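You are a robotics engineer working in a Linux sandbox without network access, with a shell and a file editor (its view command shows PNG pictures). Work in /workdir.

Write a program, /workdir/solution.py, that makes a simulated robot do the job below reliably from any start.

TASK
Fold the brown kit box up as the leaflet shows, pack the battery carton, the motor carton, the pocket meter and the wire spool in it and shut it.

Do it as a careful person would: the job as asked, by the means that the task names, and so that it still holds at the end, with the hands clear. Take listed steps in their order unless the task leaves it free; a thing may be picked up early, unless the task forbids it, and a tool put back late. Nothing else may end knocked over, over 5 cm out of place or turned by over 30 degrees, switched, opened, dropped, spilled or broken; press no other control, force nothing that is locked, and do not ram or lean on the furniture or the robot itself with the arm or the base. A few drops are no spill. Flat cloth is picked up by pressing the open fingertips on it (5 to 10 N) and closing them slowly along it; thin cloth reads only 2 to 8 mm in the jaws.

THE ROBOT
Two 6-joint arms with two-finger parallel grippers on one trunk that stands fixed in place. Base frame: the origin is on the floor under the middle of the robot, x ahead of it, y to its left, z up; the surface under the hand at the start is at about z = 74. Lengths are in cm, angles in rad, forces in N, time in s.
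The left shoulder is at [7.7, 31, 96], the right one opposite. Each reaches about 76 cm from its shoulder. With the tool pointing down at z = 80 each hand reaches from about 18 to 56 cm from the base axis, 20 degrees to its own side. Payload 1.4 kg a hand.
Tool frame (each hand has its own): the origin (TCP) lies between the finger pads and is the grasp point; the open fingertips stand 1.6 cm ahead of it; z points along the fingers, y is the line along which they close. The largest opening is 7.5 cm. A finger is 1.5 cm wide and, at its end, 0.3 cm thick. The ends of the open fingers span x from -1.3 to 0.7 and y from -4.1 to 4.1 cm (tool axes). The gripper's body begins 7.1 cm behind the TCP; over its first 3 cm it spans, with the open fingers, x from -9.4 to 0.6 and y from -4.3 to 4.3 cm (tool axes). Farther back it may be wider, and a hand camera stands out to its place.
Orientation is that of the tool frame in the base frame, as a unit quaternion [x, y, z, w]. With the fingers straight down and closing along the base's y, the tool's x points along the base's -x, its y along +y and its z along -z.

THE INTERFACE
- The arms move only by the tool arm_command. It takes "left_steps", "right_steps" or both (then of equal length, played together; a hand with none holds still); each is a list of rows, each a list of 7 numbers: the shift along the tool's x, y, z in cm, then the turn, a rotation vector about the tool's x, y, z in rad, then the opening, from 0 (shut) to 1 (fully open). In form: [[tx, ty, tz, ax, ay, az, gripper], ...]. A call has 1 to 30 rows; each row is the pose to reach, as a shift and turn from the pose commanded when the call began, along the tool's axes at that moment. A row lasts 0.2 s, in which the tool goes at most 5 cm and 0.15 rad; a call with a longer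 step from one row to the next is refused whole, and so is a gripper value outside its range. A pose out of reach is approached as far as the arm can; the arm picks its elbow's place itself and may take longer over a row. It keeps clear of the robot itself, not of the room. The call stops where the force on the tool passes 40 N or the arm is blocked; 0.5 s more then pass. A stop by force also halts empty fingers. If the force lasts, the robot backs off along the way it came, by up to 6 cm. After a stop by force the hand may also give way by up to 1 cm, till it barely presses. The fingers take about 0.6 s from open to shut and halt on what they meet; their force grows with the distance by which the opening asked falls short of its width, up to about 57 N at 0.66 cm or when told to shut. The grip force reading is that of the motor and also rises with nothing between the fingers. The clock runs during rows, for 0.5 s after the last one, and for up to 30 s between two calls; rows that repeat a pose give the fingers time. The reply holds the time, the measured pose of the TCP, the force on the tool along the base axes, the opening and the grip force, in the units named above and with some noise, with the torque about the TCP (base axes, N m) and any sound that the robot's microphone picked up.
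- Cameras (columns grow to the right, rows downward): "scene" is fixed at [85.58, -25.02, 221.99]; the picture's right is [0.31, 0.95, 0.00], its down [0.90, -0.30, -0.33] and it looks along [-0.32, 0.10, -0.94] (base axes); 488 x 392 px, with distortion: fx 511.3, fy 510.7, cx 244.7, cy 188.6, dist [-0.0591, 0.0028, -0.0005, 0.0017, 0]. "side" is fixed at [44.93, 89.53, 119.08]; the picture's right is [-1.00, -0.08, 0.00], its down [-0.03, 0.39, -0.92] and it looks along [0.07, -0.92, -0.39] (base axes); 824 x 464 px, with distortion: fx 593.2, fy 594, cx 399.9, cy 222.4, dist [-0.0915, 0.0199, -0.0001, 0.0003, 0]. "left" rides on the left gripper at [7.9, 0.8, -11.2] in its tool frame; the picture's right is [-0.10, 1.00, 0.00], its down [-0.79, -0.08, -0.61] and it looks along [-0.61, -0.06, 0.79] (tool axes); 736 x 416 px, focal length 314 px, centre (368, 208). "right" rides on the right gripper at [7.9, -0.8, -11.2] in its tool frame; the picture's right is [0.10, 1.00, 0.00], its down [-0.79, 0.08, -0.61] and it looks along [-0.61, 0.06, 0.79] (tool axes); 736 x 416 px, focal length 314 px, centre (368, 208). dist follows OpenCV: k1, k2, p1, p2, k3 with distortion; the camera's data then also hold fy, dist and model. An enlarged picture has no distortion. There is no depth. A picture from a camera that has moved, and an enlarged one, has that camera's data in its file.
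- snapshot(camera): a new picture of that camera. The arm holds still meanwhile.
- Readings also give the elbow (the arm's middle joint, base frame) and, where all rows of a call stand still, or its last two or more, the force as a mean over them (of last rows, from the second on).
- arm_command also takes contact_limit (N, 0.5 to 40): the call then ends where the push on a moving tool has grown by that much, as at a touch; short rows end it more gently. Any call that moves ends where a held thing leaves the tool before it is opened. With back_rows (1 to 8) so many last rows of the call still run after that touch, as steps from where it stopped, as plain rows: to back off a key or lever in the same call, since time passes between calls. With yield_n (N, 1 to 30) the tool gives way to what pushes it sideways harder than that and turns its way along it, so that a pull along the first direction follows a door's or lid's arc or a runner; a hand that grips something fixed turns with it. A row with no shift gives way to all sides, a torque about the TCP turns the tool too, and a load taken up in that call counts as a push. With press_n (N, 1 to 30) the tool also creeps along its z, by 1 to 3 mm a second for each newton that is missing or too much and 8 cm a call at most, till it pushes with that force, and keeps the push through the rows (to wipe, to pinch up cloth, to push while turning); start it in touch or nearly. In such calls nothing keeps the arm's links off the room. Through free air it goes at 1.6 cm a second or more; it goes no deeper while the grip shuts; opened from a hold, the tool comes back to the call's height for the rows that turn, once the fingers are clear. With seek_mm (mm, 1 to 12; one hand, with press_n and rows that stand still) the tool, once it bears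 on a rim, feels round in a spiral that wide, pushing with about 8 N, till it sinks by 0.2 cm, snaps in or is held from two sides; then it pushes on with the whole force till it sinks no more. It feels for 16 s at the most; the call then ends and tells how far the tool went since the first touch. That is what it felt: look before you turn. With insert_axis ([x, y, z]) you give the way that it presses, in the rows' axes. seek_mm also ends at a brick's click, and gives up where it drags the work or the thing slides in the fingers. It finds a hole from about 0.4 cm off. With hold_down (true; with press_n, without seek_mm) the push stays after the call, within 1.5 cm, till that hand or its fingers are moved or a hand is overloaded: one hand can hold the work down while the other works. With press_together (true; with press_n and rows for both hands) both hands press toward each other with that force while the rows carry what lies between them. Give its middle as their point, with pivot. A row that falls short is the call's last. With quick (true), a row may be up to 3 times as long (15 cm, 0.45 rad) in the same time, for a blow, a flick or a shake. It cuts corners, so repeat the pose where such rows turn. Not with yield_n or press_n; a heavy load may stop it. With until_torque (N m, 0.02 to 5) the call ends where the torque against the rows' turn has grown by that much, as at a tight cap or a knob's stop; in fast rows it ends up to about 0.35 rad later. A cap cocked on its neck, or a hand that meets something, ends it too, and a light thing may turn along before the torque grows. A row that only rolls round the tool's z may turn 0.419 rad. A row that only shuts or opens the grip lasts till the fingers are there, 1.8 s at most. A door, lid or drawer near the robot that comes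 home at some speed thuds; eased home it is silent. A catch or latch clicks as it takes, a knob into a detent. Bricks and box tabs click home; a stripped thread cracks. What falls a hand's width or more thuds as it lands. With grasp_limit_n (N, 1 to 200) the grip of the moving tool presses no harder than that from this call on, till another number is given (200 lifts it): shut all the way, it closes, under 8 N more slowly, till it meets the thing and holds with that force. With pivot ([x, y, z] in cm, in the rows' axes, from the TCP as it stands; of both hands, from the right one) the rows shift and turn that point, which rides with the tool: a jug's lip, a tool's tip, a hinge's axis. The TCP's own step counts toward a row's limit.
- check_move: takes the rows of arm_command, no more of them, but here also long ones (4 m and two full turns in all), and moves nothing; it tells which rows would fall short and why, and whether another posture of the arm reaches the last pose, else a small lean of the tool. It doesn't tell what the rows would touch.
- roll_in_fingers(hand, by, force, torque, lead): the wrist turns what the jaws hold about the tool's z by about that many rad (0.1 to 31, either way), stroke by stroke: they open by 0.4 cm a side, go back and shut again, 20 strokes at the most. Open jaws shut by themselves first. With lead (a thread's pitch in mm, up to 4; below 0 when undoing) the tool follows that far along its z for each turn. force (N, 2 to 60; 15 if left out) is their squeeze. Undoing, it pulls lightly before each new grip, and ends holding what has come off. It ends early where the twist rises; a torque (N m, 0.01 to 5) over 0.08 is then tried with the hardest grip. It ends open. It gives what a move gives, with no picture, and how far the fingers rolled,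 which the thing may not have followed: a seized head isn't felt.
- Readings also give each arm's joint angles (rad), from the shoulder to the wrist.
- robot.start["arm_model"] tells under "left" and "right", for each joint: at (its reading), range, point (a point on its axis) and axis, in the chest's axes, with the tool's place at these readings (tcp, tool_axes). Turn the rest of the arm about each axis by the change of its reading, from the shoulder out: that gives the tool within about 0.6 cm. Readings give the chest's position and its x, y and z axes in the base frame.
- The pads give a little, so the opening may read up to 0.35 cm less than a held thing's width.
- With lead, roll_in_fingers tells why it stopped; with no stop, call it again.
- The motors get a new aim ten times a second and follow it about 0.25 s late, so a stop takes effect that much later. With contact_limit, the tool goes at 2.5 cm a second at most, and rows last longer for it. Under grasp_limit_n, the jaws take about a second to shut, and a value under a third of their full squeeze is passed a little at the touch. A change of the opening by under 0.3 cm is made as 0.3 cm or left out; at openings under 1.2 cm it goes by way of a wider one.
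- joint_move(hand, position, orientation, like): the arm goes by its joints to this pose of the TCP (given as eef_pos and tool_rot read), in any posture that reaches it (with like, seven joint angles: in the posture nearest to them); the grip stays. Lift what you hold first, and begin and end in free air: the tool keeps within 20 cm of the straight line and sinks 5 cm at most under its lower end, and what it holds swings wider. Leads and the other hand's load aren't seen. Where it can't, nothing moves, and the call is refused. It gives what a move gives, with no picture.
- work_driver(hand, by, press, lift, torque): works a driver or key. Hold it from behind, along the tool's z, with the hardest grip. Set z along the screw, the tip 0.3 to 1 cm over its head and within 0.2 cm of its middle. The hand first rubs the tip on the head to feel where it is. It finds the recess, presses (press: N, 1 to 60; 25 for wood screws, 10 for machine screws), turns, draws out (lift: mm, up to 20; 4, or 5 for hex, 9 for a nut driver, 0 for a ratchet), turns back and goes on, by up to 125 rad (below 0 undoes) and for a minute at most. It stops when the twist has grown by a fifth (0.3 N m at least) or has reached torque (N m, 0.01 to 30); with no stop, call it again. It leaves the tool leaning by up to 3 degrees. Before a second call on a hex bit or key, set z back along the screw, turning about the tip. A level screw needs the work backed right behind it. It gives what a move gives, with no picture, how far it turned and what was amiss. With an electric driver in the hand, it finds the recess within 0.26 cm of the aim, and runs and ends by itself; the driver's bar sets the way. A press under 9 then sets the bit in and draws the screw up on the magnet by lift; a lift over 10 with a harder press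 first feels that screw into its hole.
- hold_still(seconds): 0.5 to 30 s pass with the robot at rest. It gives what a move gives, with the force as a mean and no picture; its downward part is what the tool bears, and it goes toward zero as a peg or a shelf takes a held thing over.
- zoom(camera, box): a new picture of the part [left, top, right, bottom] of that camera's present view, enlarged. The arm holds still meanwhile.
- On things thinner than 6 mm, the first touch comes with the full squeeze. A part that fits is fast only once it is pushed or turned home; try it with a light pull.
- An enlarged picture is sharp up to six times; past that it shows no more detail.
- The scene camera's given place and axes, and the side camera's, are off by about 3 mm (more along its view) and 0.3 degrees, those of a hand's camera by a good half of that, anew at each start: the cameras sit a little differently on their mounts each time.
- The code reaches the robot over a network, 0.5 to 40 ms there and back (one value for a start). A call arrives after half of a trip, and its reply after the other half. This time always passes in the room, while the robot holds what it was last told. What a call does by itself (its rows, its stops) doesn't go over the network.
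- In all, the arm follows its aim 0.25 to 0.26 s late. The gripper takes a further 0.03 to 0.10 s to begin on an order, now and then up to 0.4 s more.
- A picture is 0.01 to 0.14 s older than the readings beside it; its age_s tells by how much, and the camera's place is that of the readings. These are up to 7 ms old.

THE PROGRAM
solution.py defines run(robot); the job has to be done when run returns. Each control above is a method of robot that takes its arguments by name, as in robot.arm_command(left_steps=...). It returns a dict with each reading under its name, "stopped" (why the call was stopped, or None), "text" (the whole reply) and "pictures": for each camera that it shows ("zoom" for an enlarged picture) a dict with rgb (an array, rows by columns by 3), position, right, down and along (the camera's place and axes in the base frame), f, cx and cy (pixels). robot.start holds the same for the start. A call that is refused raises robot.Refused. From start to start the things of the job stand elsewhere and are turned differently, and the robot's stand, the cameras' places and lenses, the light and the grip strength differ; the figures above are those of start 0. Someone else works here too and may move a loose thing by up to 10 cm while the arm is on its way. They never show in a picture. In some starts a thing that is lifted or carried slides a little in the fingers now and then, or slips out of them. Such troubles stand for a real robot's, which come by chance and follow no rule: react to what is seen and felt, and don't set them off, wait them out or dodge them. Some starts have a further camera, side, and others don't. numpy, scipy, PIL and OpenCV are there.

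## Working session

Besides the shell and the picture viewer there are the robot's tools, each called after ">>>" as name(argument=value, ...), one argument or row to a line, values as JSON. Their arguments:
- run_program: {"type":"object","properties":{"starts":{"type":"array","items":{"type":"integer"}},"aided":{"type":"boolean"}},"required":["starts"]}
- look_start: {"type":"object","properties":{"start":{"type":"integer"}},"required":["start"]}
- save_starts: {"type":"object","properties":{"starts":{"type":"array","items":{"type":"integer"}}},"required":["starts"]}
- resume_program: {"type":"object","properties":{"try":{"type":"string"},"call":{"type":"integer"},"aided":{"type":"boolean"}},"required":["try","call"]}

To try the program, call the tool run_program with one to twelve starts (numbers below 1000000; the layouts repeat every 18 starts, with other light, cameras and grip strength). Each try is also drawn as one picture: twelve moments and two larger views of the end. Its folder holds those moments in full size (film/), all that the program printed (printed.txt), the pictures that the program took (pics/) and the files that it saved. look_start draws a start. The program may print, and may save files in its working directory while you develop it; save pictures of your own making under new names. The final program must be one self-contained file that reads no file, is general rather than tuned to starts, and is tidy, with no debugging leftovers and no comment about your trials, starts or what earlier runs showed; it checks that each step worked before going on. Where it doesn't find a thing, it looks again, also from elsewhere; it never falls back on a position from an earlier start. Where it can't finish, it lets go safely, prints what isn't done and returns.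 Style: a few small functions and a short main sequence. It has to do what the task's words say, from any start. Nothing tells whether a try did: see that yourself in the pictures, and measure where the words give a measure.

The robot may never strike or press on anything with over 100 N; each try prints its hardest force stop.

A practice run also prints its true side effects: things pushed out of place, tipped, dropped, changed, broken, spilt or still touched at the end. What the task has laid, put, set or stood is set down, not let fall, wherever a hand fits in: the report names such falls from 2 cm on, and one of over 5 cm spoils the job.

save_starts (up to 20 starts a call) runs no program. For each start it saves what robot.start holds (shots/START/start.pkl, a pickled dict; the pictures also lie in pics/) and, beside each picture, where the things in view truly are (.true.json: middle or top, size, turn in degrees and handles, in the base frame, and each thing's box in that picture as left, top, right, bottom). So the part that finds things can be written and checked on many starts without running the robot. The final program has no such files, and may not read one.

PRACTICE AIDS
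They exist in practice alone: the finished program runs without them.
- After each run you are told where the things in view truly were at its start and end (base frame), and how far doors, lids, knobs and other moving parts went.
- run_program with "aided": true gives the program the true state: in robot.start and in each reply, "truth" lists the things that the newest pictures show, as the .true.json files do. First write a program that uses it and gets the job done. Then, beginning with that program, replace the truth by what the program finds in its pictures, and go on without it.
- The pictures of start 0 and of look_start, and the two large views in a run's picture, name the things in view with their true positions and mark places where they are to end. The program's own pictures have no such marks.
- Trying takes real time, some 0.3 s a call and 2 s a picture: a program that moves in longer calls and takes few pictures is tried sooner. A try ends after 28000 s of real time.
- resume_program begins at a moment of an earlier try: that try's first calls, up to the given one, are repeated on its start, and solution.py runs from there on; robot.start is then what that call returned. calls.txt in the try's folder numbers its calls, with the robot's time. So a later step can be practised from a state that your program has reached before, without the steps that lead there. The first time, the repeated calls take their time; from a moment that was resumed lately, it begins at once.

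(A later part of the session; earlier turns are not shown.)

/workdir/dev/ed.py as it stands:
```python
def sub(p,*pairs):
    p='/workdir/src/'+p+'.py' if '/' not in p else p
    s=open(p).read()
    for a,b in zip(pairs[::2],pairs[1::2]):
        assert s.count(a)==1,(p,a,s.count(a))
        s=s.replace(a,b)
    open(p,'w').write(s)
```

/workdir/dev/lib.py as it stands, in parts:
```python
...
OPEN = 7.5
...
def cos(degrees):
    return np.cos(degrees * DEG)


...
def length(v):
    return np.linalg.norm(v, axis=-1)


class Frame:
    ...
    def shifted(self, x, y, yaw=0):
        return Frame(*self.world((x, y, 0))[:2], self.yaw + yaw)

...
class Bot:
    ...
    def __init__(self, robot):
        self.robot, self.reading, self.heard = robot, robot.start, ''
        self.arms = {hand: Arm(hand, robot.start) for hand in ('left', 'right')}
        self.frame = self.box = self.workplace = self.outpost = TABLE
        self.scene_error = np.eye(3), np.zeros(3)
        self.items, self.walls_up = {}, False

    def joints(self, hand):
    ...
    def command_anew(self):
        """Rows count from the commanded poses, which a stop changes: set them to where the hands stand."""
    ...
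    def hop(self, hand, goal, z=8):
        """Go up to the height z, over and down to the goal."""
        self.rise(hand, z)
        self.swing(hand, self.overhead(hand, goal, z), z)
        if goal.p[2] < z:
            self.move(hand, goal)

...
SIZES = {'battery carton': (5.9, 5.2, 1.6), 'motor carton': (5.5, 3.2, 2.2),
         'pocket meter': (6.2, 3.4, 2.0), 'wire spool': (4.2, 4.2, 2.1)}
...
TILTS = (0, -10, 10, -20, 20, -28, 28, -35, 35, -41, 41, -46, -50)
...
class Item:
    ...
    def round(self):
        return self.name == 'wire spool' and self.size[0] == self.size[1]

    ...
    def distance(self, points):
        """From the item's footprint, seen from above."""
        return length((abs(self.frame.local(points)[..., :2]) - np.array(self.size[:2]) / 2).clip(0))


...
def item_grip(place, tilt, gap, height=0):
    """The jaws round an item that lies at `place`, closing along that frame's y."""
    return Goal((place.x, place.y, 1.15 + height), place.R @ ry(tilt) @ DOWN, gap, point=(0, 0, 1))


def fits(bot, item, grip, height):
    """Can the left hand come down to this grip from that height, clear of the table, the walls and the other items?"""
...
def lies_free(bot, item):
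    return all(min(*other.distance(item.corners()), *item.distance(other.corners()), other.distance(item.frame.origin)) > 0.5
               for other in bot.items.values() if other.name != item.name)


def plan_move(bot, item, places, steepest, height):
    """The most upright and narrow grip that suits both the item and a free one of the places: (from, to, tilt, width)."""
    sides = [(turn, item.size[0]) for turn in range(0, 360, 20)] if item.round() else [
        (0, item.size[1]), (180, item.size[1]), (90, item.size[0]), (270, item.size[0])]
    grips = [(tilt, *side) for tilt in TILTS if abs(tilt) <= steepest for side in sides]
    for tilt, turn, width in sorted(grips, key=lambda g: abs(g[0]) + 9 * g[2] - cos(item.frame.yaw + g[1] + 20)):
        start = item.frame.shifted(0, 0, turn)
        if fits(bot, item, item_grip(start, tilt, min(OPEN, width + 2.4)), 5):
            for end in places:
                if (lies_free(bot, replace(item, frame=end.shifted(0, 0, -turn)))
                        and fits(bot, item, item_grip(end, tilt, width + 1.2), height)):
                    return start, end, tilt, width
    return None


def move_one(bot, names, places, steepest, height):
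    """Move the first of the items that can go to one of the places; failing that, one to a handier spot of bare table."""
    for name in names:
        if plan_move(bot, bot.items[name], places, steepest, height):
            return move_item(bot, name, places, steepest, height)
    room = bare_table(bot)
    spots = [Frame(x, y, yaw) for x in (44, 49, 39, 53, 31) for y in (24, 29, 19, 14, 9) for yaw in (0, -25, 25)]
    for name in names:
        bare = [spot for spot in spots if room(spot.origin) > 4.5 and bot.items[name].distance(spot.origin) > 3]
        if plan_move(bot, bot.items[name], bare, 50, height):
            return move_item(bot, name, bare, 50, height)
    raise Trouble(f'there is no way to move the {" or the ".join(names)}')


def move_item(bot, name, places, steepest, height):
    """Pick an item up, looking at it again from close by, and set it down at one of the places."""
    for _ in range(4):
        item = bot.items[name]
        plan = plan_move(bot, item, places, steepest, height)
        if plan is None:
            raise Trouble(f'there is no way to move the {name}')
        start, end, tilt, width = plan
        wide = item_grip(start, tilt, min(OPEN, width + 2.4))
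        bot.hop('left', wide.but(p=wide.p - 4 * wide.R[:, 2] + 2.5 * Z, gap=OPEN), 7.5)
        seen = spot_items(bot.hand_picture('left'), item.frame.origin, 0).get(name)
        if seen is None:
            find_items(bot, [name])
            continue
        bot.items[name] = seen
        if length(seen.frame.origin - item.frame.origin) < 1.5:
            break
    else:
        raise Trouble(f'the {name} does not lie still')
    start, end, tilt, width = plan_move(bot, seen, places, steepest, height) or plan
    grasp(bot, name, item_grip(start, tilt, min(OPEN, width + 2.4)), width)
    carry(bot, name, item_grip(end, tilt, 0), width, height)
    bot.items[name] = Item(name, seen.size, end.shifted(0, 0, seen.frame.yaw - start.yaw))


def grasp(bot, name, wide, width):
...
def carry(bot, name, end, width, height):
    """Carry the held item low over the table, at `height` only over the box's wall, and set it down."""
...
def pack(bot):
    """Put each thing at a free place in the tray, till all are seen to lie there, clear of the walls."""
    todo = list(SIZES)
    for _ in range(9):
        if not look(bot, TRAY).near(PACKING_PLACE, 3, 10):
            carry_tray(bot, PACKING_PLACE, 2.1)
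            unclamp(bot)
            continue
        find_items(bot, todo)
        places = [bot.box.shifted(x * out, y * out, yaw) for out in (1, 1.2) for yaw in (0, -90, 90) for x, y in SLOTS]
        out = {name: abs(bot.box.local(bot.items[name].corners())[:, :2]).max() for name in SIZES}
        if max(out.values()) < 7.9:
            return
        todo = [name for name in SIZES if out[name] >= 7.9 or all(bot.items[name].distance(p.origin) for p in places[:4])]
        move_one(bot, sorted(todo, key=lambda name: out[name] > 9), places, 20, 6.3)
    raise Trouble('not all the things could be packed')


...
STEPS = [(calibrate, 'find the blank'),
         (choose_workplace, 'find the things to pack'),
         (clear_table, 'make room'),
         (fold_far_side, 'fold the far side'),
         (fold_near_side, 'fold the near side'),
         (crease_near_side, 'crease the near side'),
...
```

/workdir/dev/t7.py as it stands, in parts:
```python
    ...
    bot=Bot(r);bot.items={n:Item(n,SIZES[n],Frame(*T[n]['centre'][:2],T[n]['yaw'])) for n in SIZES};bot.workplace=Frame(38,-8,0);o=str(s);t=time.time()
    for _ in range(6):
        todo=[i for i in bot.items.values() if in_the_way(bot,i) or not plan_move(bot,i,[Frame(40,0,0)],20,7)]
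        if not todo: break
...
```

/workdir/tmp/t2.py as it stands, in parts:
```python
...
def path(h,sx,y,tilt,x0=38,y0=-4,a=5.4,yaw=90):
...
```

View /workdir/runs/120_start179/film.png

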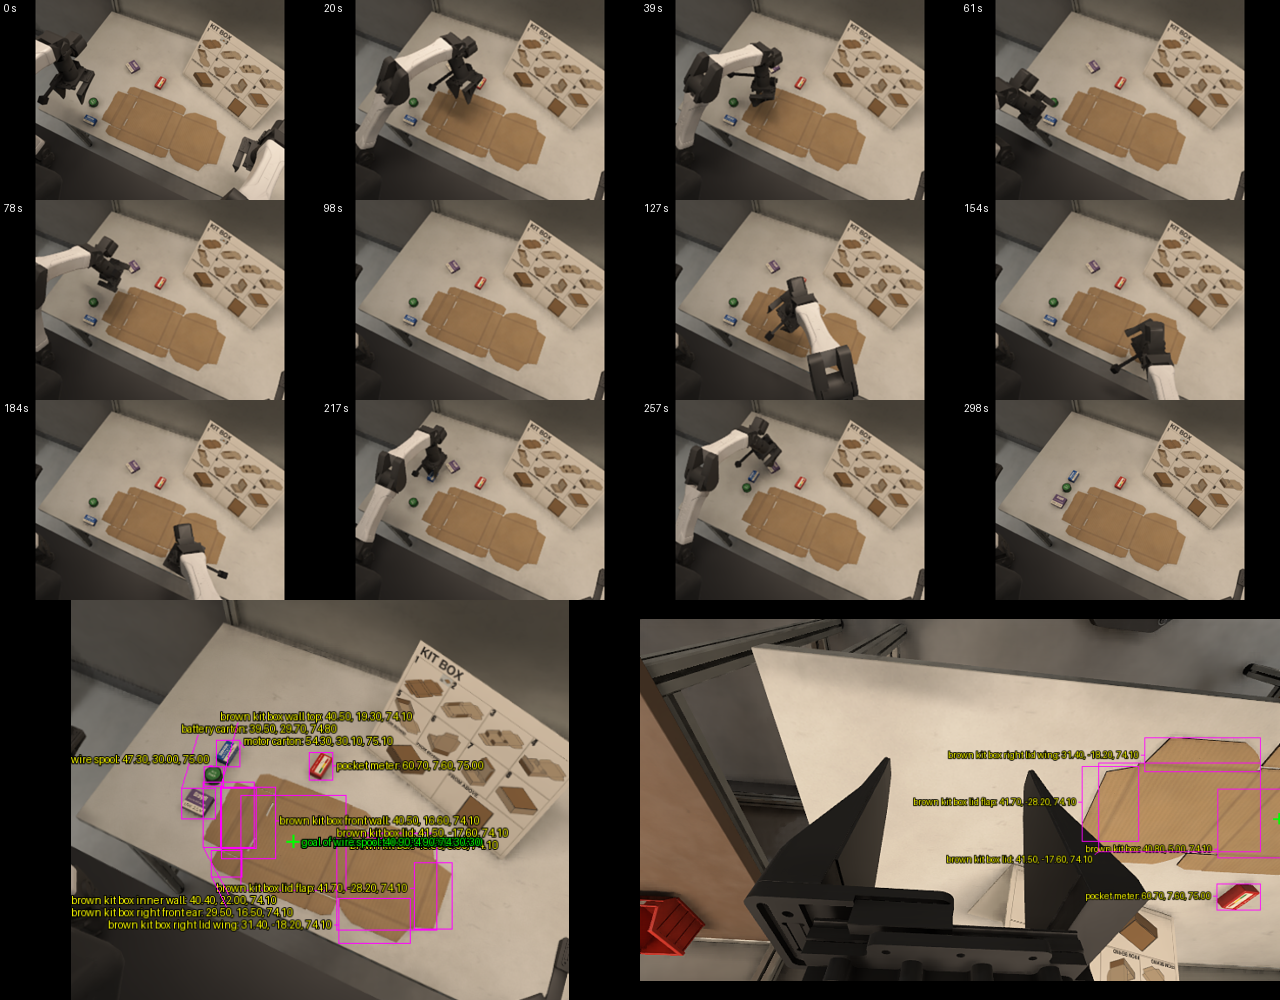

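```bash
cd /workdir && ls runs/120_start176 | head; head -c 600 runs/120_start176/calls.txt; echo; grep -n -i -E "left the tool|stopped|thud" runs/120_start176/calls.txt | cut -c1-260 | head -20; sed -n '1,200p' dev/h.py | head -80
```

```text
calls.txt
film
film.png
pics
printed.txt
solution.py
1 1.3 s joint_move
2 3.0 s joint_move
3 3.0 s zoom
4 3.3 s zoom
5 3.4 s zoom
6 8.6 s arm_command
7 9.8 s hold_still
8 9.8 s snapshot
9 13.9 s arm_command
10 15.1 s hold_still
11 15.1 s snapshot
12 18.3 s arm_command
13 19.5 s hold_still
14 19.5 s snapshot
15 23.2 s arm_command
16 24.4 s hold_still
17 24.4 s snapshot
18 25.9 s arm_command
19 27.1 s hold_still
20 27.1 s snapshot
21 29.7 s arm_command
22 30.9 s hold_still
23 30.9 s snapshot
24 36.1 s arm_command
25 37.3 s hold_still
26 37.3 s snapshot
27 42.9 s arm_command
28 44.1 s hold_still
29 44.1 s snapshot
30 49.2 s arm_command
31 50.4 s ho


# ================================================================ dev harness
import pickle, sys, time, traceback
np.set_printoptions(precision=2, suppress=True, linewidth=200)
LOG = None
def say(*a): print(*a, file=LOG, flush=True)
class Rec:
    def __init__(s, robot, start, n, W=(0, (0, 0, 0))):
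        s.r, s.start, s.n, s.Refused, s.T, s.seen, s.now, s.W = robot, start, n, robot.Refused, {}, {}, {}, W
        s.note(robot.start)
    def note(s, r):
        if r.get('truth'):
            s.now = {t['name'].replace('brown kit box ', '').replace('brown kit ', ''): t for t in map(s.mine, r['truth'])}; s.T.update(s.now)
        s.time = r.get('time_s', 0)
    def mine(s, t):
        t = dict(t)
        for k in ('centre', 'pivot'):
            if k in t: t[k] = rz(s.W[0]) @ t[k] + s.W[1]
        if 'yaw' in t: t['yaw'] += s.W[0]
        return t
    def align(s, box):
        t = s.T['box']; v = np.array(t['centre']) - s.T['lid flap']['pivot']; a = box.yaw - bearing(-v[0], v[1])
        s.W = a, (box.origin - rz(a) @ t['centre']) * (1, 1, 0); s.T = {n: s.mine(t) for n, t in s.T.items()}; s.seen = {}; say('world offset', box.origin - t['centre'], '%.2f' % a)
    def __getattr__(s, name):
        def f(**k):
            s.n += 1; r = getattr(s.r, name)(**k); s.note(r)
            ex = [l[:150] for l in r['text'].split('\n') if l and not l.startswith(('left_', 'right_', 'time_s', 'chest', 'left joints', 'right joints', 'stops so far'))] if name == 'arm_command' else []
            if ex or r.get('stopped'): say('#%d !!' % s.n, ex, r.get('stopped'))
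            return r
        return f
def caller():
    f = [x for x in traceback.extract_stack() if x.name not in ('play', 'move', 'swing', 'hop', 'rise', 'caller', 'report', '_play', '_wait', 'wait', 'halted', 'settle', '_scene', '_hand', 'keep', 'park', 'take', 'attempt')]
    return '%s.%s:%d' % (f[-2].name[:9], f[-1].name[:12], f[-1].lineno)
def true_box(bot):
    t = bot.robot.T['box']; return Frame(*t['centre'][:2], t['yaw'] % 360 - 180)
def report(bot, hands, tag=''):
    R = bot.robot; T = R.now; o = '#%d %s %s' % (R.n, caller(), tag)
    N = {n: t['now'] for n, t in T.items() if 'now' in t and abs(t['now'] - R.seen.get(n, 0)) > 1.9}; R.seen.update(N)
    o += ' '.join('%s=%.0f' % (''.join(w[0] for w in n.split()).upper() + ('g' if 'wing' in n else ''), v) for n, v in sorted(N.items()))
    if 'box' in T:
        t = T['box']; d = bot.box.local(np.array(t['centre'])) - (0, 0, .1); dy = true_box(bot).yaw - bot.box.yaw
        if 'lid' in T and T['lid']['pivot'][2] > 74.3:
            v = true_box(bot).local(np.array(T['lid']['pivot'])); o += ' b~%.0f' % bearing(v[2] - d[2] - .14, -v[1] - 9.15)
        if abs(d).max() > .17 or abs(dy) > 1.2 or t['tilt']: o += ' B%.1f,%.1f,%.1f y%.0f t%s' % (*d, dy, t['tilt'])
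    for n, t in T.items():
        if n.split()[-1] in ('carton', 'meter', 'spool'):
            c = np.r_[t['centre'], t['tilt'] / 10]
            if n in R.seen and length(c - R.seen[n]) > (.25 if R.stage in ('pack', 'clear_table') else 15): o += ' %s@%.1f,%.1f,%.1f y%.0f t%s' % (n[:4], *bot.frame.local(c[:3]), t['yaw'], t['tilt']); R.seen[n] = c
            R.seen.setdefault(n, c)
    for h in hands:
        w = bot.where(h); o += ' |%s g%.2f %.1f,%.1f,%.1f e%.1f,%.1f,%.1f F%.0f,%.0f,%.0f' % (h[0], bot.gap(h), *w, *(w - bot.goal(h).p), *np.array(bot.reading[h + '_contact_force']) @ bot.frame.R)
    say(o.replace('-0.0', '0').replace('0.0,', '0,').replace('-0,', '0,') if 0 else o.replace('-0.0', '0.0'))
_P, _W, _S, _H = Bot.play, Bot.wait, Bot.scene_picture, Bot.hand_picture
def _play(bot, paths, grip=None, jolts=2):
    try: return _P(bot, paths, grip, jolts)
    finally: report(bot, paths)
def _wait(bot, s): _W(bot, s); report(bot, [], 'wait ')
PICS = []
def keep(bot, pic, kind):
    PICS.append(dict(kind=kind, n=bot.robot.n, tag=caller(), stage=bot.robot.stage, box=(bot.box.x, bot.box.y, bot.box.yaw), truth=dict(bot.robot.T), fresh=list(bot.robot.now),
                     cam={k: v for k, v in pic.items() if k != 'rgb'}, png=cv2.imencode('.png', pic['rgb'])[1]))
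    return pic
def _scene(bot, *a): return keep(bot, _S(bot, *a), 'scene')
def _hand(bot, h): return keep(bot, _H(bot, h), h)
Bot.play, Bot.wait, Bot.scene_picture, Bot.hand_picture = _play, _wait, _scene, _hand
def print(*a, **k):
    if k: return __builtins__['print'](*a, **k) if isinstance(__builtins__, dict) else __builtins__.print(*a, **k)
    say('== !', *a, [f.lineno for f in traceback.extract_tb(sys.exc_info()[2])][1:] if sys.exc_info()[2] else '')
_FL = find_lid
def find_lid(bot):
    r = _FL(bot); T = bot.robot.T; say('== lid', r, *[round(T[k]['now']) for k in ('back wall', 'lid', 'lid flap') if k in T]); return r
def freeze(v):
    if isinstance(v, dict): return {k: freeze(x) for k, x in v.items()}
    if type(v).__name__ in ('Arm', 'Frame', 'Goal', 'Item'): return ('!', type(v).__name__, freeze(vars(v)))
    return v
def thaw(v):
    if isinstance(v, dict): return {k: thaw(x) for k, x in v.items()}
    if isinstance(v, tuple) and len(v) == 3 and isinstance(v[0], str) and v[0] == '!':
        o = object.__new__(globals()[v[1]]); vars(o).update(thaw(v[2])); return o
```

```bash
cd /workdir && cat dev/reachmap.py; ls shots | tr '\n' ' '; ls runs/120_start176/pics | tail -120 | tr '\n' ' '; ls runs/120_start176/film
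```

```text
import sys,pickle; sys.path.insert(0,'dev')
from lib import *
class R: pass
r=R(); r.start=pickle.load(open('runs/117_start166/stages.pkl','rb'))['start']
bot=Bot(r)
spots=[Frame(x,y,yaw) for x in (44,31) for y in (24,) for yaw in (0,-25,25)]
xs=list(map(float,sys.argv[1].split(','))); ys=list(map(float,sys.argv[2].split(',')))
for name in sys.argv[3:]:
  name=[n for n in SIZES if name in n][0]; print(name, ys)
  for x in xs:
    o=[]
    for y in ys:
        s=''
        for yaw in (0,30,60,90,120,150):
            p=plan_move(bot,Item(name,SIZES[name],Frame(x,y,yaw)),spots,50,3)
            s+='.' if p is None else str(int(abs(p[2])//10))
        o.append(s)
    print(x,*o,flush=True)
0 1 10 11 12 13 14 15 16 17 2 3 4 5 6 7 8 9 636_zoom.json 636_zoom.png 637_zoom.json 637_zoom.png 638_zoom.json 638_zoom.png 641_left.json 641_left.png 655_zoom.json 655_zoom.png 656_zoom.json 656_zoom.png 657_zoom.json 657_zoom.png 660_left.json 660_left.png 672_zoom.json 672_zoom.png 673_zoom.json 673_zoom.png 674_zoom.json 674_zoom.png 677_left.json 677_left.png 691_zoom.json 691_zoom.png 692_zoom.json 692_zoom.png 693_zoom.json 693_zoom.png 696_left.json 696_left.png 708_zoom.json 708_zoom.png 709_zoom.json 709_zoom.png 710_zoom.json 710_zoom.png 713_left.json 713_left.png 726_zoom.json 726_zoom.png 727_zoom.json 727_zoom.png 728_zoom.json 728_zoom.png 731_left.json 731_left.png 748_zoom.json 748_zoom.png 749_zoom.json 749_zoom.png 750_zoom.json 750_zoom.png 753_left.json 753_left.png 765_zoom.json 765_zoom.png 766_zoom.json 766_zoom.png 767_zoom.json 767_zoom.png 770_left.json 770_left.png 782_zoom.json 782_zoom.png 783_zoom.json 783_zoom.png 784_zoom.json 784_zoom.png 788_left.json 788_left.png 800_zoom.json 800_zoom.png 801_zoom.json 801_zoom.png 802_zoom.json 802_zoom.png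 805_left.json 805_left.png 818_zoom.json 818_zoom.png 819_zoom.json 819_zoom.png 820_zoom.json 820_zoom.png 823_left.json 823_left.png 837_zoom.json 837_zoom.png 838_zoom.json 838_zoom.png 839_zoom.json 839_zoom.png 842_left.json 842_left.png 855_zoom.json 855_zoom.png 856_zoom.json 856_zoom.png 857_zoom.json 857_zoom.png 860_left.json 860_left.png 872_zoom.json 872_zoom.png 873_zoom.json 873_zoom.png 874_zoom.json 874_zoom.png 877_left.json 877_left.png 890_zoom.json 890_zoom.png 891_zoom.json 891_zoom.png 892_zoom.json 892_zoom.png 895_left.json 895_left.png 00_0s.png
01_43s.png
02_99s.png
03_151s.png
04_241s.png
05_334s.png
06_524s.png
07_729s.png
08_901s.png
09_1057s.png
10_1303s.png
11_1477s.png
```

View /workdir/runs/120_start176/film.png

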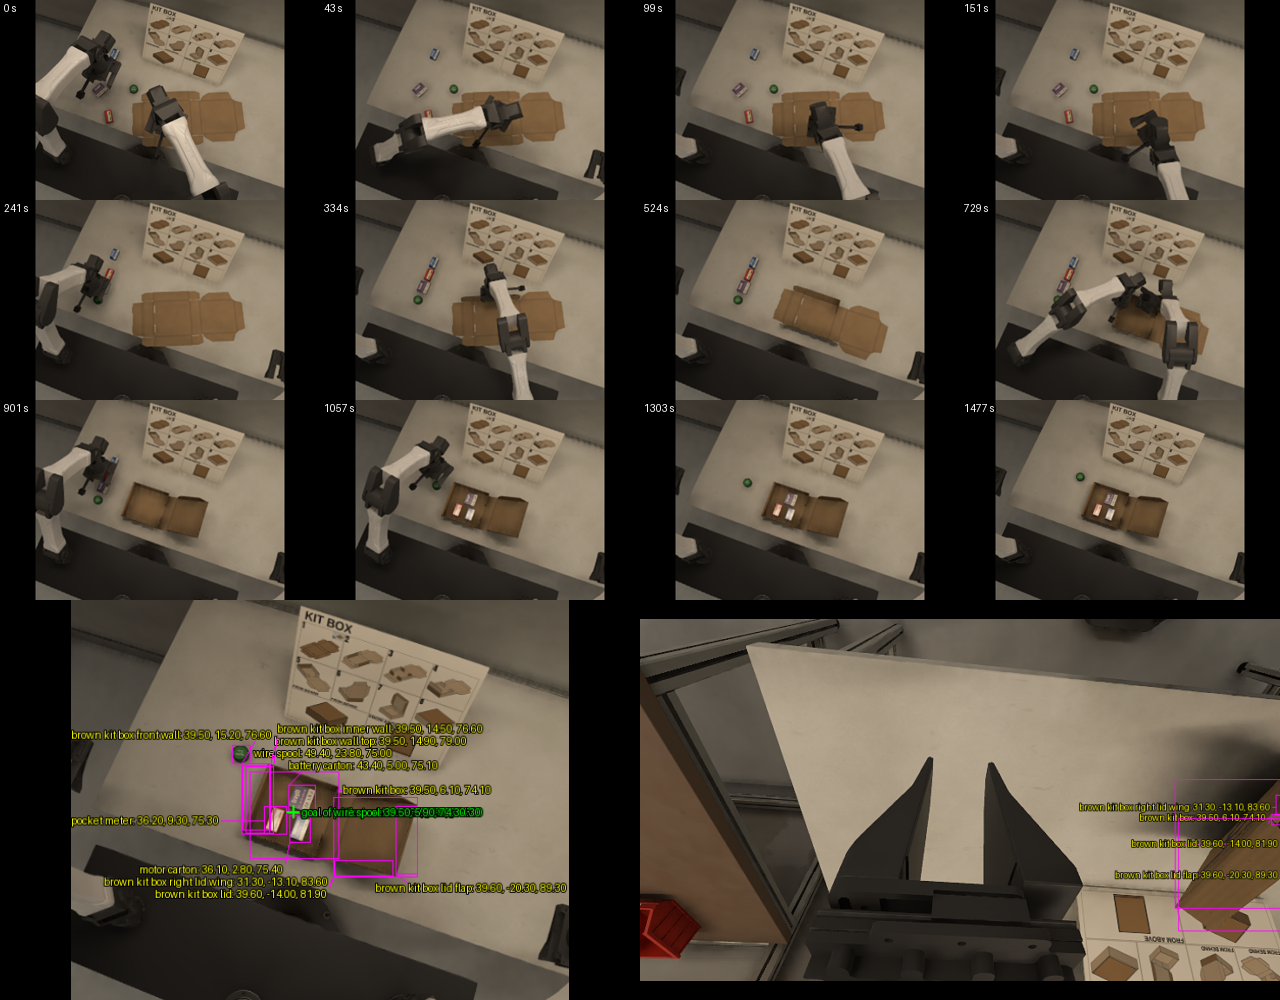

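```bash
cd /workdir && cat dev/ed.py; cat > tmp/e1.py <<'EOF'
import sys; sys.path.insert(0,'dev')
from ed import sub
sub('a_core', "        self.items, self.walls_up = {}, False\n",
              "        self.items, self.carried, self.walls_up = {}, None, False\n")
sub('d_items', '''    """The most upright and narrow grip that suits both the item and a free one of the places: (from, to, tilt, width)."""
    sides = [(turn, item.size[0]) for turn in range(0, 360, 20)] if item.round() else [
        (0, item.size[1]), (180, item.size[1]), (90, item.size[0]), (270, item.size[0])]
    grips = [(tilt, *side) for tilt in TILTS if abs(tilt) <= steepest for side in sides]
    for tilt, turn, width in sorted(grips, key=lambda g: abs(g[0]) + 9 * g[2] - cos(item.frame.yaw + g[1] + 20)):
        start = item.frame.shifted(0, 0, turn)
        if fits(bot, item, item_grip(start, tilt, min(OPEN, width + 2.4)), 5):
            for end in places:
                if (lies_free(bot, replace(item, frame=end.shifted(0, 0, -turn)))
                        and fits(bot, item, item_grip(end, tilt, width + 1.2), height)):
                    return start, end, tilt, width
    return None
''', '''    """The most upright and narrow grip that suits both the item and a free one of the places.

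    Returns the open jaws round the item, the shut jaws at the place, the width between them and the item at the place.
    """
    sides = [(turn, item.size[0]) for turn in range(0, 360, 20)] if item.round() else [
        (0, item.size[1]), (180, item.size[1]), (90, item.size[0]), (270, item.size[0])]
    grips = [(tilt, *side) for tilt in TILTS if abs(tilt) <= steepest for side in sides]
    grips.sort(key=lambda g: abs(g[0]) + 9 * g[2] - cos(item.frame.yaw + g[1] + 20))
    for spare in (2.4, 1.2) if bot.walls_up else (2.4,):
        for tilt, turn, width in grips:
            wide = item_grip(item.frame.shifted(0, 0, turn), tilt, min(OPEN, width + spare))
            for end in places if fits(bot, item, wide, 5) else ():
                moved = replace(item, frame=end.shifted(0, 0, -turn))
                if lies_free(bot, moved) and fits(bot, item, item_grip(end, tilt, width + 1.2), height):
                    return wide, item_grip(end, tilt, 0), width, moved
    return None
''')
sub('d_items', "for y in (24, 29, 19, 14, 9) for yaw", "for y in (24, 29, 19, 14, 9, 38) for yaw")
sub('d_items', '''        start, end, tilt, width = plan
        wide = item_grip(start, tilt, min(OPEN, width + 2.4))
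        bot.hop(''', '''        wide = plan[0]
        bot.hop(''')
sub('d_items', '''    start, end, tilt, width = plan_move(bot, seen, places, steepest, height) or plan
    grasp(bot, name, item_grip(start, tilt, min(OPEN, width + 2.4)), width)
    carry(bot, name, item_grip(end, tilt, 0), width, height)
    bot.items[name] = Item(name, seen.size, end.shifted(0, 0, seen.frame.yaw - start.yaw))
''', '''    wide, end, width, moved = plan_move(bot, seen, places, steepest, height) or plan
    grasp(bot, name, wide, width)
    bot.carried = name
    carry(bot, name, end, width, height)
    bot.items[name], bot.carried = moved, None
''')
sub('f_lid', '''    """Put each thing at a free place in the tray, till all are seen to lie there, clear of the walls."""
    todo = list(SIZES)
''', '''    """Put each thing at a free place in the tray, till all are seen to lie there, clear of the walls.

    What has slipped out of the jaws into the tray, or lies in the way of the rest, is taken up and set down again.
    """
    todo, fallen, bot.carried = list(SIZES), bot.carried, None
''')
sub('f_lid', '''        if max(out.values()) < 7.9:
            return
        todo = [name for name in SIZES if out[name] >= 7.9 or all(bot.items[name].distance(p.origin) for p in places[:4])]
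        move_one(bot, sorted(todo, key=lambda name: out[name] > 9), places, 20, 6.3)
''', '''        todo = sorted((name for name in SIZES if out[name] >= 7.9), key=lambda name: out[name] > 9)
        for name, item in bot.items.items():
            astray = name == fallen or todo and min(length(place.origin - item.frame.origin) for place in places) > 1.5
            if astray and name not in todo and plan_move(bot, item, places, 20, 6.3):
                todo.insert(0, name)
        if not todo:
            return
        move_one(bot, todo, places, 20, 6.3)
        fallen = None
''')
sub('g_main', "    for _ in range(4):\n        try:", "    for _ in range(6):\n        try:")
EOF
python3 tmp/e1.py && ./B && sed -n '80,140p' dev/h.py
```

```text
def sub(p,*pairs):
    p='/workdir/src/'+p+'.py' if '/' not in p else p
    s=open(p).read()
    for a,b in zip(pairs[::2],pairs[1::2]):
        assert s.count(a)==1,(p,a,s.count(a))
        s=s.replace(a,b)
    open(p,'w').write(s)
        o = object.__new__(globals()[v[1]]); vars(o).update(thaw(v[2])); return o
    return v
def run(robot):
    global LOG
    LOG = open('log.txt', 'w'); saved, first = {}, 0; names = [s.__name__ for s, _ in STEPS]
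    if RESUME:
        import glob
        key = lambda r: np.array(r['right_eef_pos'] + r['left_eef_pos'])
        old = min((o for t in RESUME[0].split(',') for f in glob.glob('/workdir/runs/%s_*/stages.pkl' % t) for o in [pickle.load(open(f, 'rb'))] if RESUME[1] in o),
                  key=lambda o: length(key(o[RESUME[1]]['state']['reading']) - key(robot.start)) + abs(o[RESUME[1]]['state']['reading']['time_s'] - robot.start['time_s']))
        first = names.index(RESUME[1]); o = old[RESUME[1]]; saved = old
        R = Rec(robot, old['start'], o['n'], o['W']); R.T = {**o['T'], **R.T}; bot = Bot(R); vars(bot).update(thaw(o['state']))
    else:
        R = Rec(robot, robot.start, 0); bot = Bot(R); saved['start'] = {k: v for k, v in robot.start.items() if k != 'pictures'}
        saved['start']['pictures'] = {k: dict(v) for k, v in robot.start['pictures'].items()}
    try:
        for step, _ in STEPS[first:]:
            R.stage = step.__name__
            state = freeze({k: v for k, v in vars(bot).items() if k != 'robot'}); state['reading'] = {k: v for k, v in bot.reading.items() if k != 'pictures'}
            saved[R.stage] = pickle.loads(pickle.dumps(dict(n=R.n, T=R.T, W=R.W, state=state)))
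            say('== %s call %d t=%.0f' % (R.stage, R.n, R.time))
            if R.stage == STOP: break
            step(bot) if ONCE else attempt(bot, step)
            if R.stage == 'calibrate' and R.T: R.align(bot.box); [say(h, a.errors.round(1).tolist()) for h, a in bot.arms.items()]
        else: say('== DONE call %d t=%.0f' % (R.n, R.time))
    except Exception as e:
        say('== FAIL', R.stage, repr(e), '' if isinstance(e, GivenUp) else traceback.format_exc()[-700:], [(f.name, f.lineno) for f in traceback.extract_tb(e.__traceback__)][1:])
    finally:
        say('== END', ' '.join('%s=%.0f' % (''.join(w[0] for w in n.split()).upper() + ('g' if 'wing' in n else ''), t['now']) for n, t in sorted(R.T.items()) if 'now' in t))
        pickle.dump(saved, open('stages.pkl', 'wb')); pickle.dump(PICS, open('pics.pkl', 'wb'))
```

>>> run_program(
  starts=[176,179],
  aided=true,
)

```text
start 176: the program ran to its end; ended at 1101 s after 561 calls; force stops 0; side effects: none; picture: runs/121_start176/film.png
truly, at the start (base frame, cm): brown kit box middle [38.2, -7.8, 74.1], turned -159.0 degrees; battery carton middle [39.6, 31.0, 74.8], turned -26.0 degrees; brown kit box inside top [38.2, -8.0, 74.3], turned -159.0 degrees; motor carton middle [60.0, 31.2, 75.1], turned -1.0 degrees; pocket meter middle [28.5, 21.5, 75.0], turned -148.0 degrees; wire spool middle [45.6, 14.9, 75.0], turned 102.0 degrees; brown kit box right side middle [27.9, -11.9, 74.1], turned to 0.0 degrees (shut 90.0, open 0.0); brown kit box right front ear middle [23.6, -0.9, 74.1], turned to -0.0 degrees (shut 90.0, open 0.0); brown kit box inner wall middle [32.0, 8.0, 74.1], turned to 0.0 degrees (shut 90.0, open 0.0); brown kit box left front ear middle [44.2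, 7.1, 74.1], turned to -0.0 degrees (shut 90.0, open 0.0); brown kit box front wall middle [34.0, 3.0, 74.1], turned to -0.0 degrees (shut 90.0, open 0.0); brown kit box wall top middle [33.0, 5.5, 74.1], turned to -0.0 degrees (shut 90.0, open 0.0); brown kit box right back ear middle [32.1, -22.6, 74.1], turned to 0.0 degrees (shut 90.0, open 0.0); brown kit box back wall middle [42.4, -18.6, 74.1], turned to -0.0 degrees (shut 90.0, open 0.0); brown kit box left side middle [48.5, -3.8, 74.1], turned to 0.0 degrees (shut 90.0, open 0.0); brown kit box left back ear middle [52.6, -14.6, 74.1], turned to 0.0 degrees (shut 90.0, open 0.0)
truly, at the end (base frame, cm): brown kit box middle [41.6, 1.1, 74.1], turned 168.0 degrees; battery carton middle [44.6, -2.8, 75.1], turned -12.0 degrees; brown kit box inside top [41.5, 0.9, 74.3], turned 168.0 degrees; motor carton middle [37.4, -1.0, 75.4], turned -12.0 degrees; pocket meter middle [45.8, 3.7, 75.3], turned 168.0 degrees; wire spool middle [39.1, 5.3, 75.3], turned 118.0 degrees
truly, parts that move: brown kit box right side turns from 90 (shut) to 0 (open) degrees: 0 at the start, 0 to 145.6 on the way, 89.6 at the end; brown kit box right front ear turns from 90 (shut) to 0 (open) degrees: -0 at the start, -26 to 148.9 on the way, 89.6 at the end; brown kit box inner wall turns from 90 (shut) to 0 (open) degrees: 0 at the start, -0.1 to 110.1 on the way, 91.6 at the end; brown kit box left front ear turns from 90 (shut) to 0 (open) degrees: -0 at the start, -0 to 153.8 on the way, 89.6 at the end; brown kit box front wall turns from 90 (shut) to 0 (open) degrees: -0 at the start, -0 to 90.6 on the way, 89.4 at the end; brown kit box wall top turns from 90 (shut) to 0 (open) degrees: -0 at the start, -0.3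 to 98.3 on the way, 87.6 at the end; brown kit box right back ear turns from 90 (shut) to 0 (open) degrees: 0 at the start, -26 to 163.3 on the way, 90.4 at the end; brown kit box back wall turns from 90 (shut) to 0 (open) degrees: -0 at the start, -1.1 to 90.5 on the way, 88.4 at the end

start 179: the program ran to its end; ended at 1151 s after 564 calls; force stops 1, the hardest at 40 N; side effects: none; picture: runs/121_start179/film.png
truly, at the start (base frame, cm): brown kit box middle [40.8, 5.0, 74.1], turned -178.0 degrees; battery carton middle [63.6, 24.4, 74.8], turned -121.0 degrees; brown kit box inside top [40.9, 4.9, 74.3], turned -178.0 degrees; motor carton middle [29.4, 28.1, 75.1], turned -89.0 degrees; pocket meter middle [60.7, 7.6, 75.0], turned 176.0 degrees; wire spool middle [37.8, 31.6, 75.0], turned 59.0 degrees; brown kit box lid flap middle [41.7, -28.2, 74.1], turned to 0.0 degrees (shut 90.0, open 0.0); brown kit box right front ear middle [29.5, 16.5, 74.1], turned to -0.0 degrees (shut 90.0, open 0.0); brown kit box inner wall middle [40.4, 22.0, 74.1], turned to 0.0 degrees (shut 90.0, open 0.0); brown kit box right lid wing middle [31.4, -18.2, 74.1], turned to 0.0 degrees (shut 90.0, open 0.0); brown kit box wall top middle [40.5, 19.3, 74.1], turned to -0.0 degrees (shut 90.0, open 0.0); brown kit box front wall middle [40.5, 16.6, 74.1], turned to -0.0 degrees (shut 90.0, open 0.0); brown kit box lid middle [41.5, -17.6, 74.1], turned to 0.0 degrees (shut 90.0, open 0.0); brown kit box right side middle [29.8, 4.7, 74.1], turned to 0.0 degrees (shut 90.0, open 0.0); brown kit box left lid wing middle [51.5, -17.6, 74.1], turned to 0.0 degrees (shut 90.0, open 0.0); brown kit box left front ear middle [51.6, 17.1, 74.1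], turned to -0.0 degrees (shut 90.0, open 0.0)
truly, at the end (base frame, cm): brown kit box middle [40.4, 1.0, 74.1], turned 169.0 degrees; battery carton middle [42.7, -3.0, 75.1], turned -101.0 degrees; brown kit box inside top [40.4, 0.8, 74.3], turned 169.0 degrees; motor carton middle [36.5, -1.3, 75.4], turned -12.0 degrees; pocket meter middle [44.7, 3.8, 75.3], turned 168.0 degrees; wire spool middle [37.6, 4.9, 75.3], turned 87.0 degrees
truly, parts that move: brown kit box lid flap turns from 90 (shut) to 0 (open) degrees: 0 at the start, -14.5 to 117.5 on the way, 86.7 at the end; brown kit box right front ear turns from 90 (shut) to 0 (open) degrees: -0 at the start, -27.9 to 151.6 on the way, 89.6 at the end; brown kit box inner wall turns from 90 (shut) to 0 (open) degrees: 0 at the start, -0.1 to 109.6 on the way, 92.2 at the end; brown kit box right lid wing turns from 90 (shut) to 0 (open) degrees: 0 at the start, 0 to 150.6 on the way, 87.8 at the end; brown kit box wall top turns from 90 (shut) to 0 (open) degrees: -0 at the start, -0.1 to 98.4 on the way, 86.9 at the end; brown kit box front wall turns from 90 (shut) to 0 (open) degrees: -0 at the start, -0 to 90.6 on the way, 89.4 at the end; brown kit box lid turns from 90 (shut) to 0 (open) degrees: 0 at the start, -1.3 to 93.3 on the way, 93.3 at the end; brown kit box right side turns from 90 (shut) to 0 (open) degrees: 0 at the start, 0 to 146.7 on the way, 89.5 at the end
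```

```bash
cd /workdir && ./V 121 "== [!FED]|!! " 150 10; ./S runs/121_start176 pack 0 70 150 | grep -E "carry|grasp|==|!!" | cut -c1-150 | head -50
```

```text
--- 121_start176
#132 !!  row 1 (left hand): the held thing left the tool
== ! clear_table: the battery carton is not in the jaws [990, 893, 924, 949, 941, 287]
#392 !! ['heard: click, click'] None
== DONE call 561 t=0
== END BW=88 FW=89 IW=92 LBE=90 LFE=90 LLWg=88 LS=90 L=94 LF=86 RBE=90 RFE=90 RLWg=88 RS=90 WT=88
--- 121_start179
#193 !!  row 7 (right hand): the held thing left the tool
#201 !!  row 3 (right hand): the force on the tool passed its limit at 40 N (the readings are from after the stop)
#392 !! ['heard: click, click'] None
== DONE call 564 t=0
== END BW=89 FW=89 IW=92 LBE=92 LFE=90 LLWg=89 LS=90 L=93 LF=87 RBE=91 RFE=90 RLWg=88 RS=90 WT=87sed: can't read /workdir/runs/runs/121_start176/log.txt: No such file or directory
```

```bash
cd /workdir && awk '$2>875 && $2<975' runs/120_start176/calls.txt | awk '{printf "%s:%s:%s ", $1,$2,substr($4,1,5)}'; echo; grep "== " runs/121_start176/log.txt | grep call
```

```text
430:875.8:arm_c 431:877.6:arm_c 432:879.7:arm_c 433:883.2:hold_ 434:885.3:arm_c 435:886.4:arm_c 436:887.4:arm_c 437:889.5:arm_c 438:890.4:arm_c 439:894.1:arm_c 440:897.7:arm_c 441:897.7:zoom 442:897.8:zoom 443:901.4:arm_c 444:902.9:hold_ 445:902.9:snaps 446:904.1:arm_c 447:905.3:arm_c 448:907.2:arm_c 449:908.3:arm_c 450:910.0:arm_c 451:913.5:arm_c 452:914.3:joint 453:915.0:joint 454:915.9:arm_c 455:916.6:arm_c 456:917.7:arm_c 457:919.0:arm_c 458:924.2:arm_c 459:924.9:joint 460:925.6:joint 461:925.6:zoom 462:925.7:zoom 463:930.1:arm_c 464:931.6:hold_ 465:931.6:snaps 466:933.1:arm_c 467:934.3:arm_c 468:936.2:arm_c 469:937.3:arm_c 470:939.2:arm_c 471:941.8:arm_c 472:943.5:arm_c 473:944.6:arm_c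 474:945.9:arm_c 475:946.9:arm_c 476:951.6:arm_c 477:951.6:zoom 478:951.7:zoom 479:955.8:arm_c 480:957.2:hold_ 481:957.3:snaps 482:958.5:arm_c 483:959.6:arm_c 484:961.5:arm_c 485:962.9:arm_c 486:964.8:arm_c 487:966.6:arm_c 488:968.3:arm_c 489:969.4:arm_c 490:970.7:arm_c 491:971.6:arm_c 
== calibrate call 0 t=0
== choose_workplace call 106 t=0
== clear_table call 108 t=0
== fold_far_side call 188 t=0
== fold_near_side call 231 t=383
== crease_near_side call 266 t=460
== fold_ears call 281 t=496
== fold_front call 359 t=694
== raise_lid call 398 t=768
== fold_wings call 418 t=818
== fold_flap call 444 t=886
== pack call 458 t=915
== shut call 531 t=0
== DONE call 561 t=0
```

```bash
cd /workdir && cat > dev/x176.py <<'EOF'

_pack, _first = pack, [1]
def pack(bot):
    if _first:
        _first.pop(); bot.reading = bot.robot.r.start; bot.command_anew(); bot.carried = 'battery carton'
    return _pack(bot)
STEPS[-2] = (pack, '')
EOF
mkdir -p runs/921_start176 && cp runs/121_start176/stages.pkl runs/921_start176/ && X=x176 ./B none 921 pack
```

```text
921_start176 458
```

>>> resume_program(
  try="120_start176",
  call=460,
  aided=true,
)

```text
start 176: the program ran to its end; ended at 1273 s after 170 calls; force stops 0; side effects: kit cells was dropped, not set down; battery carton was let fall 6 cm into its place; picture: runs/122_start176/film.png
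truly, at the start (base frame, cm): brown kit box middle [38.2, -7.8, 74.1], turned -159.0 degrees; battery carton middle [39.6, 31.0, 74.8], turned -26.0 degrees; brown kit box inside top [38.2, -8.0, 74.3], turned -159.0 degrees; motor carton middle [60.0, 31.2, 75.1], turned -1.0 degrees; pocket meter middle [28.5, 21.5, 75.0], turned -148.0 degrees; wire spool middle [45.6, 14.9, 75.0], turned 102.0 degrees; brown kit box right side middle [27.9, -11.9, 74.1], turned to 0.0 degrees (shut 90.0, open 0.0); brown kit box right front ear middle [23.6, -0.9, 74.1], turned to -0.0 degrees (shut 90.0, open 0.0); brown kit box inner wall middle [32.0, 8.0, 74.1], turned to 0.0 degrees (shut 90.0, open 0.0); brown kit box left front ear middle [44.2, 7.1, 74.1], turned to -0.0 degrees (shut 90.0, open 0.0); brown kit box front wall middle [34.0, 3.0, 74.1], turned to -0.0 degrees (shut 90.0, open 0.0); brown kit box wall top middle [33.0, 5.5, 74.1], turned to -0.0 degrees (shut 90.0, open 0.0); brown kit box right back ear middle [32.1, -22.6, 74.1], turned to 0.0 degrees (shut 90.0, open 0.0); brown kit box back wall middle [42.4, -18.6, 74.1], turned to -0.0 degrees (shut 90.0, open 0.0); brown kit box left side middle [48.5, -3.8, 74.1], turned to 0.0 degrees (shut 90.0, open 0.0); brown kit box left back ear middle [52.6, -14.6, 74.1], turned to 0.0 degrees (shut 90.0, open 0.0)
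truly, at the end (base frame, cm): brown kit box middle [39.5, 6.1, 74.1], turned -180.0 degrees; battery carton middle [43.4, 5.0, 75.1], turned 0.0 degrees; brown kit box inside top [39.5, 5.9, 74.3], turned -180.0 degrees; motor carton middle [55.4, 29.8, 75.1], turned 0.0 degrees; pocket meter middle [48.6, 29.7, 75.0], turned 180.0 degrees; wire spool middle [34.4, 29.8, 75.0], turned 122.0 degrees; brown kit box lid flap middle [39.6, -20.3, 89.3], turned to 65.1 degrees (shut 90.0, open 0.0); brown kit box right lid wing middle [31.3, -13.1, 83.6], turned to 87.4 degrees (shut 90.0, open 0.0); brown kit box right front ear middle [33.7, 14.9, 76.6], turned to 89.6 degrees (shut 90.0, open 0.0); brown kit box wall top middle [39.5, 14.9, 79.0], turned to 88.4 degrees (shut 90.0, open 0.0); brown kit box front wall middle [39.5, 15.2, 76.6], turned to 89.4 degrees (shut 90.0, open 0.0); brown kit box lid middle [39.6, -14.0, 81.9], turned to 10.1 degrees (shut 90.0, open 0.0); brown kit box inner wall middle [39.5, 14.5, 76.6], turned to 90.8 degrees (shut 90.0, open 0.0)
truly, parts that move: brown kit box right side turns from 90 (shut) to 0 (open) degrees: 0 at the start, 0 to 145 on the way, 89.3 at the end; brown kit box right front ear turns from 90 (shut) to 0 (open) degrees: -0 at the start, -24.7 to 146.6 on the way, 89.6 at the end; brown kit box inner wall turns from 90 (shut) to 0 (open) degrees: 0 at the start, -0.3 to 109.4 on the way, 90.8 at the end; brown kit box left front ear turns from 90 (shut) to 0 (open) degrees: -0 at the start, -0 to 151.8 on the way, 89.6 at the end; brown kit box front wall turns from 90 (shut) to 0 (open) degrees: -0 at the start, -0 to 90.7 on the way, 89.4 at the end; brown kit box wall top turns from 90 (shut) to 0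 (open) degrees: -0 at the start, -0.4 to 98.6 on the way, 88.4 at the end; brown kit box right back ear turns from 90 (shut) to 0 (open) degrees: 0 at the start, -24.7 to 162.5 on the way, 90 at the end; brown kit box back wall turns from 90 (shut) to 0 (open) degrees: -0 at the start, -0.9 to 39.6 on the way, 29 at the end
```

```bash
cd /workdir && cut -c1-170 runs/122_start176/log.txt | head -24; grep "== " runs/122_start176/log.txt | cut -c1-150; ls runs/122_start176/pics | grep png | head -12 | tr '\n' ' '
```

```text
== pack call 458 t=926
#463 move_one.move_item:911 BW=29 FW=89 IW=91 LBE=90 LFE=90 LS=89 RBE=90 RFE=90 RS=89 WT=88 |l g7.34 43.1,5.3,7.9 e0.1,0.1,0.3 F-1,2,1
#464 move_item.hand_picture:405 wait 
#466 move_item.find_items:817  |l g7.34 42.8,5.3,8.6 e-0.1,0.2,-0.4 F6,-3,-2
#467 move_item.find_items:817 L=10 LF=65 RLWg=87 b~29 |l g7.34 25.2,51.1,20.0 e0.2,0.1,0.0 F1,1,1
#469 move_one.move_item:911  |l g7.34 43.0,5.2,7.8 e0.0,0.1,0.1 F-1,1,0
#470 move_item.hand_picture:405 wait 
#472 move_item.find_items:817  |l g7.34 42.8,5.3,8.5 e-0.1,0.2,-0.5 F-2,1,-2
#473 move_item.find_items:817  b~29 |l g7.34 25.1,51.0,19.9 e0.1,0.0,-0.1 F1,0,-1
#475 move_one.move_item:911  |l g7.34 43.2,5.3,7.8 e0.0,0.1,0.2 F-2,1,0
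#476 move_item.hand_picture:405 wait 
#478 move_item.find_items:817  |l g7.34 42.9,5.3,8.6 e-0.1,0.2,-0.4 F7,-4,-1
#479 move_item.find_items:817  b~29 |l g7.34 25.2,51.1,19.9 e0.2,0.1,-0.1 F2,1,0
#481 move_one.move_item:911  |l g7.34 43.0,5.2,7.8 e0.0,0.1,0.2 F-2,1,-0
#482 move_item.hand_picture:405 wait 
#484 move_item.find_items:817  |l g7.34 42.7,5.2,8.5 e-0.2,0.1,-0.5 F0,1,-2
#485 move_item.find_items:817  b~29 |l g7.34 25.1,51.1,19.8 e0.1,0.1,-0.2 F2,1,0
== ! pack: the battery carton does not lie still [1675, 1454, 893, 920]
#491 move_one.move_item:911  |l g7.34 43.1,5.3,7.9 e0.0,0.2,0.2 F-3,2,-0
#492 move_item.hand_picture:405 wait 
#494 move_item.find_items:817  |l g7.34 43.0,5.3,8.6 e0.0,0.1,-0.4 F2,-1,-2
#495 move_item.find_items:817  b~29 |l g7.34 25.1,51.1,19.9 e0.1,0.1,-0.1 F3,1,-2
#497 move_one.move_item:911  |l g7.34 42.9,5.3,7.8 e-0.1,0.1,0.2 F-3,1,-0
#498 move_item.hand_picture:405 wait 
== pack call 458 t=926
== ! pack: the battery carton does not lie still [1675, 1454, 893, 920]
== ! pack: the battery carton does not lie still [1675, 1454, 893, 920]
== ! pack: the battery carton does not lie still [1675, 1454, 893, 920]
== ! pack: the battery carton does not lie still [1675, 1454, 893, 920]
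== ! pack: the battery carton does not lie still [1675, 1454, 893, 920]
== ! pack: the battery carton does not lie still [1675, 1454, 893, 920]
== FAIL pack GivenUp()  [('attempt', 1545)]
== END BW=29 FW=89 IW=91 LBE=90 LFE=90 LLWg=89 LS=89 L=10 LF=65 RBE=90 RFE=90 RLWg=87 RS=89 WT=88
516_zoom.png 517_zoom.png 520_left.png 523_zoom.png 526_left.png 530_zoom.png 533_left.png 536_zoom.png 539_left.png 542_zoom.png 545_zoom.png 546_zoom.png 
```

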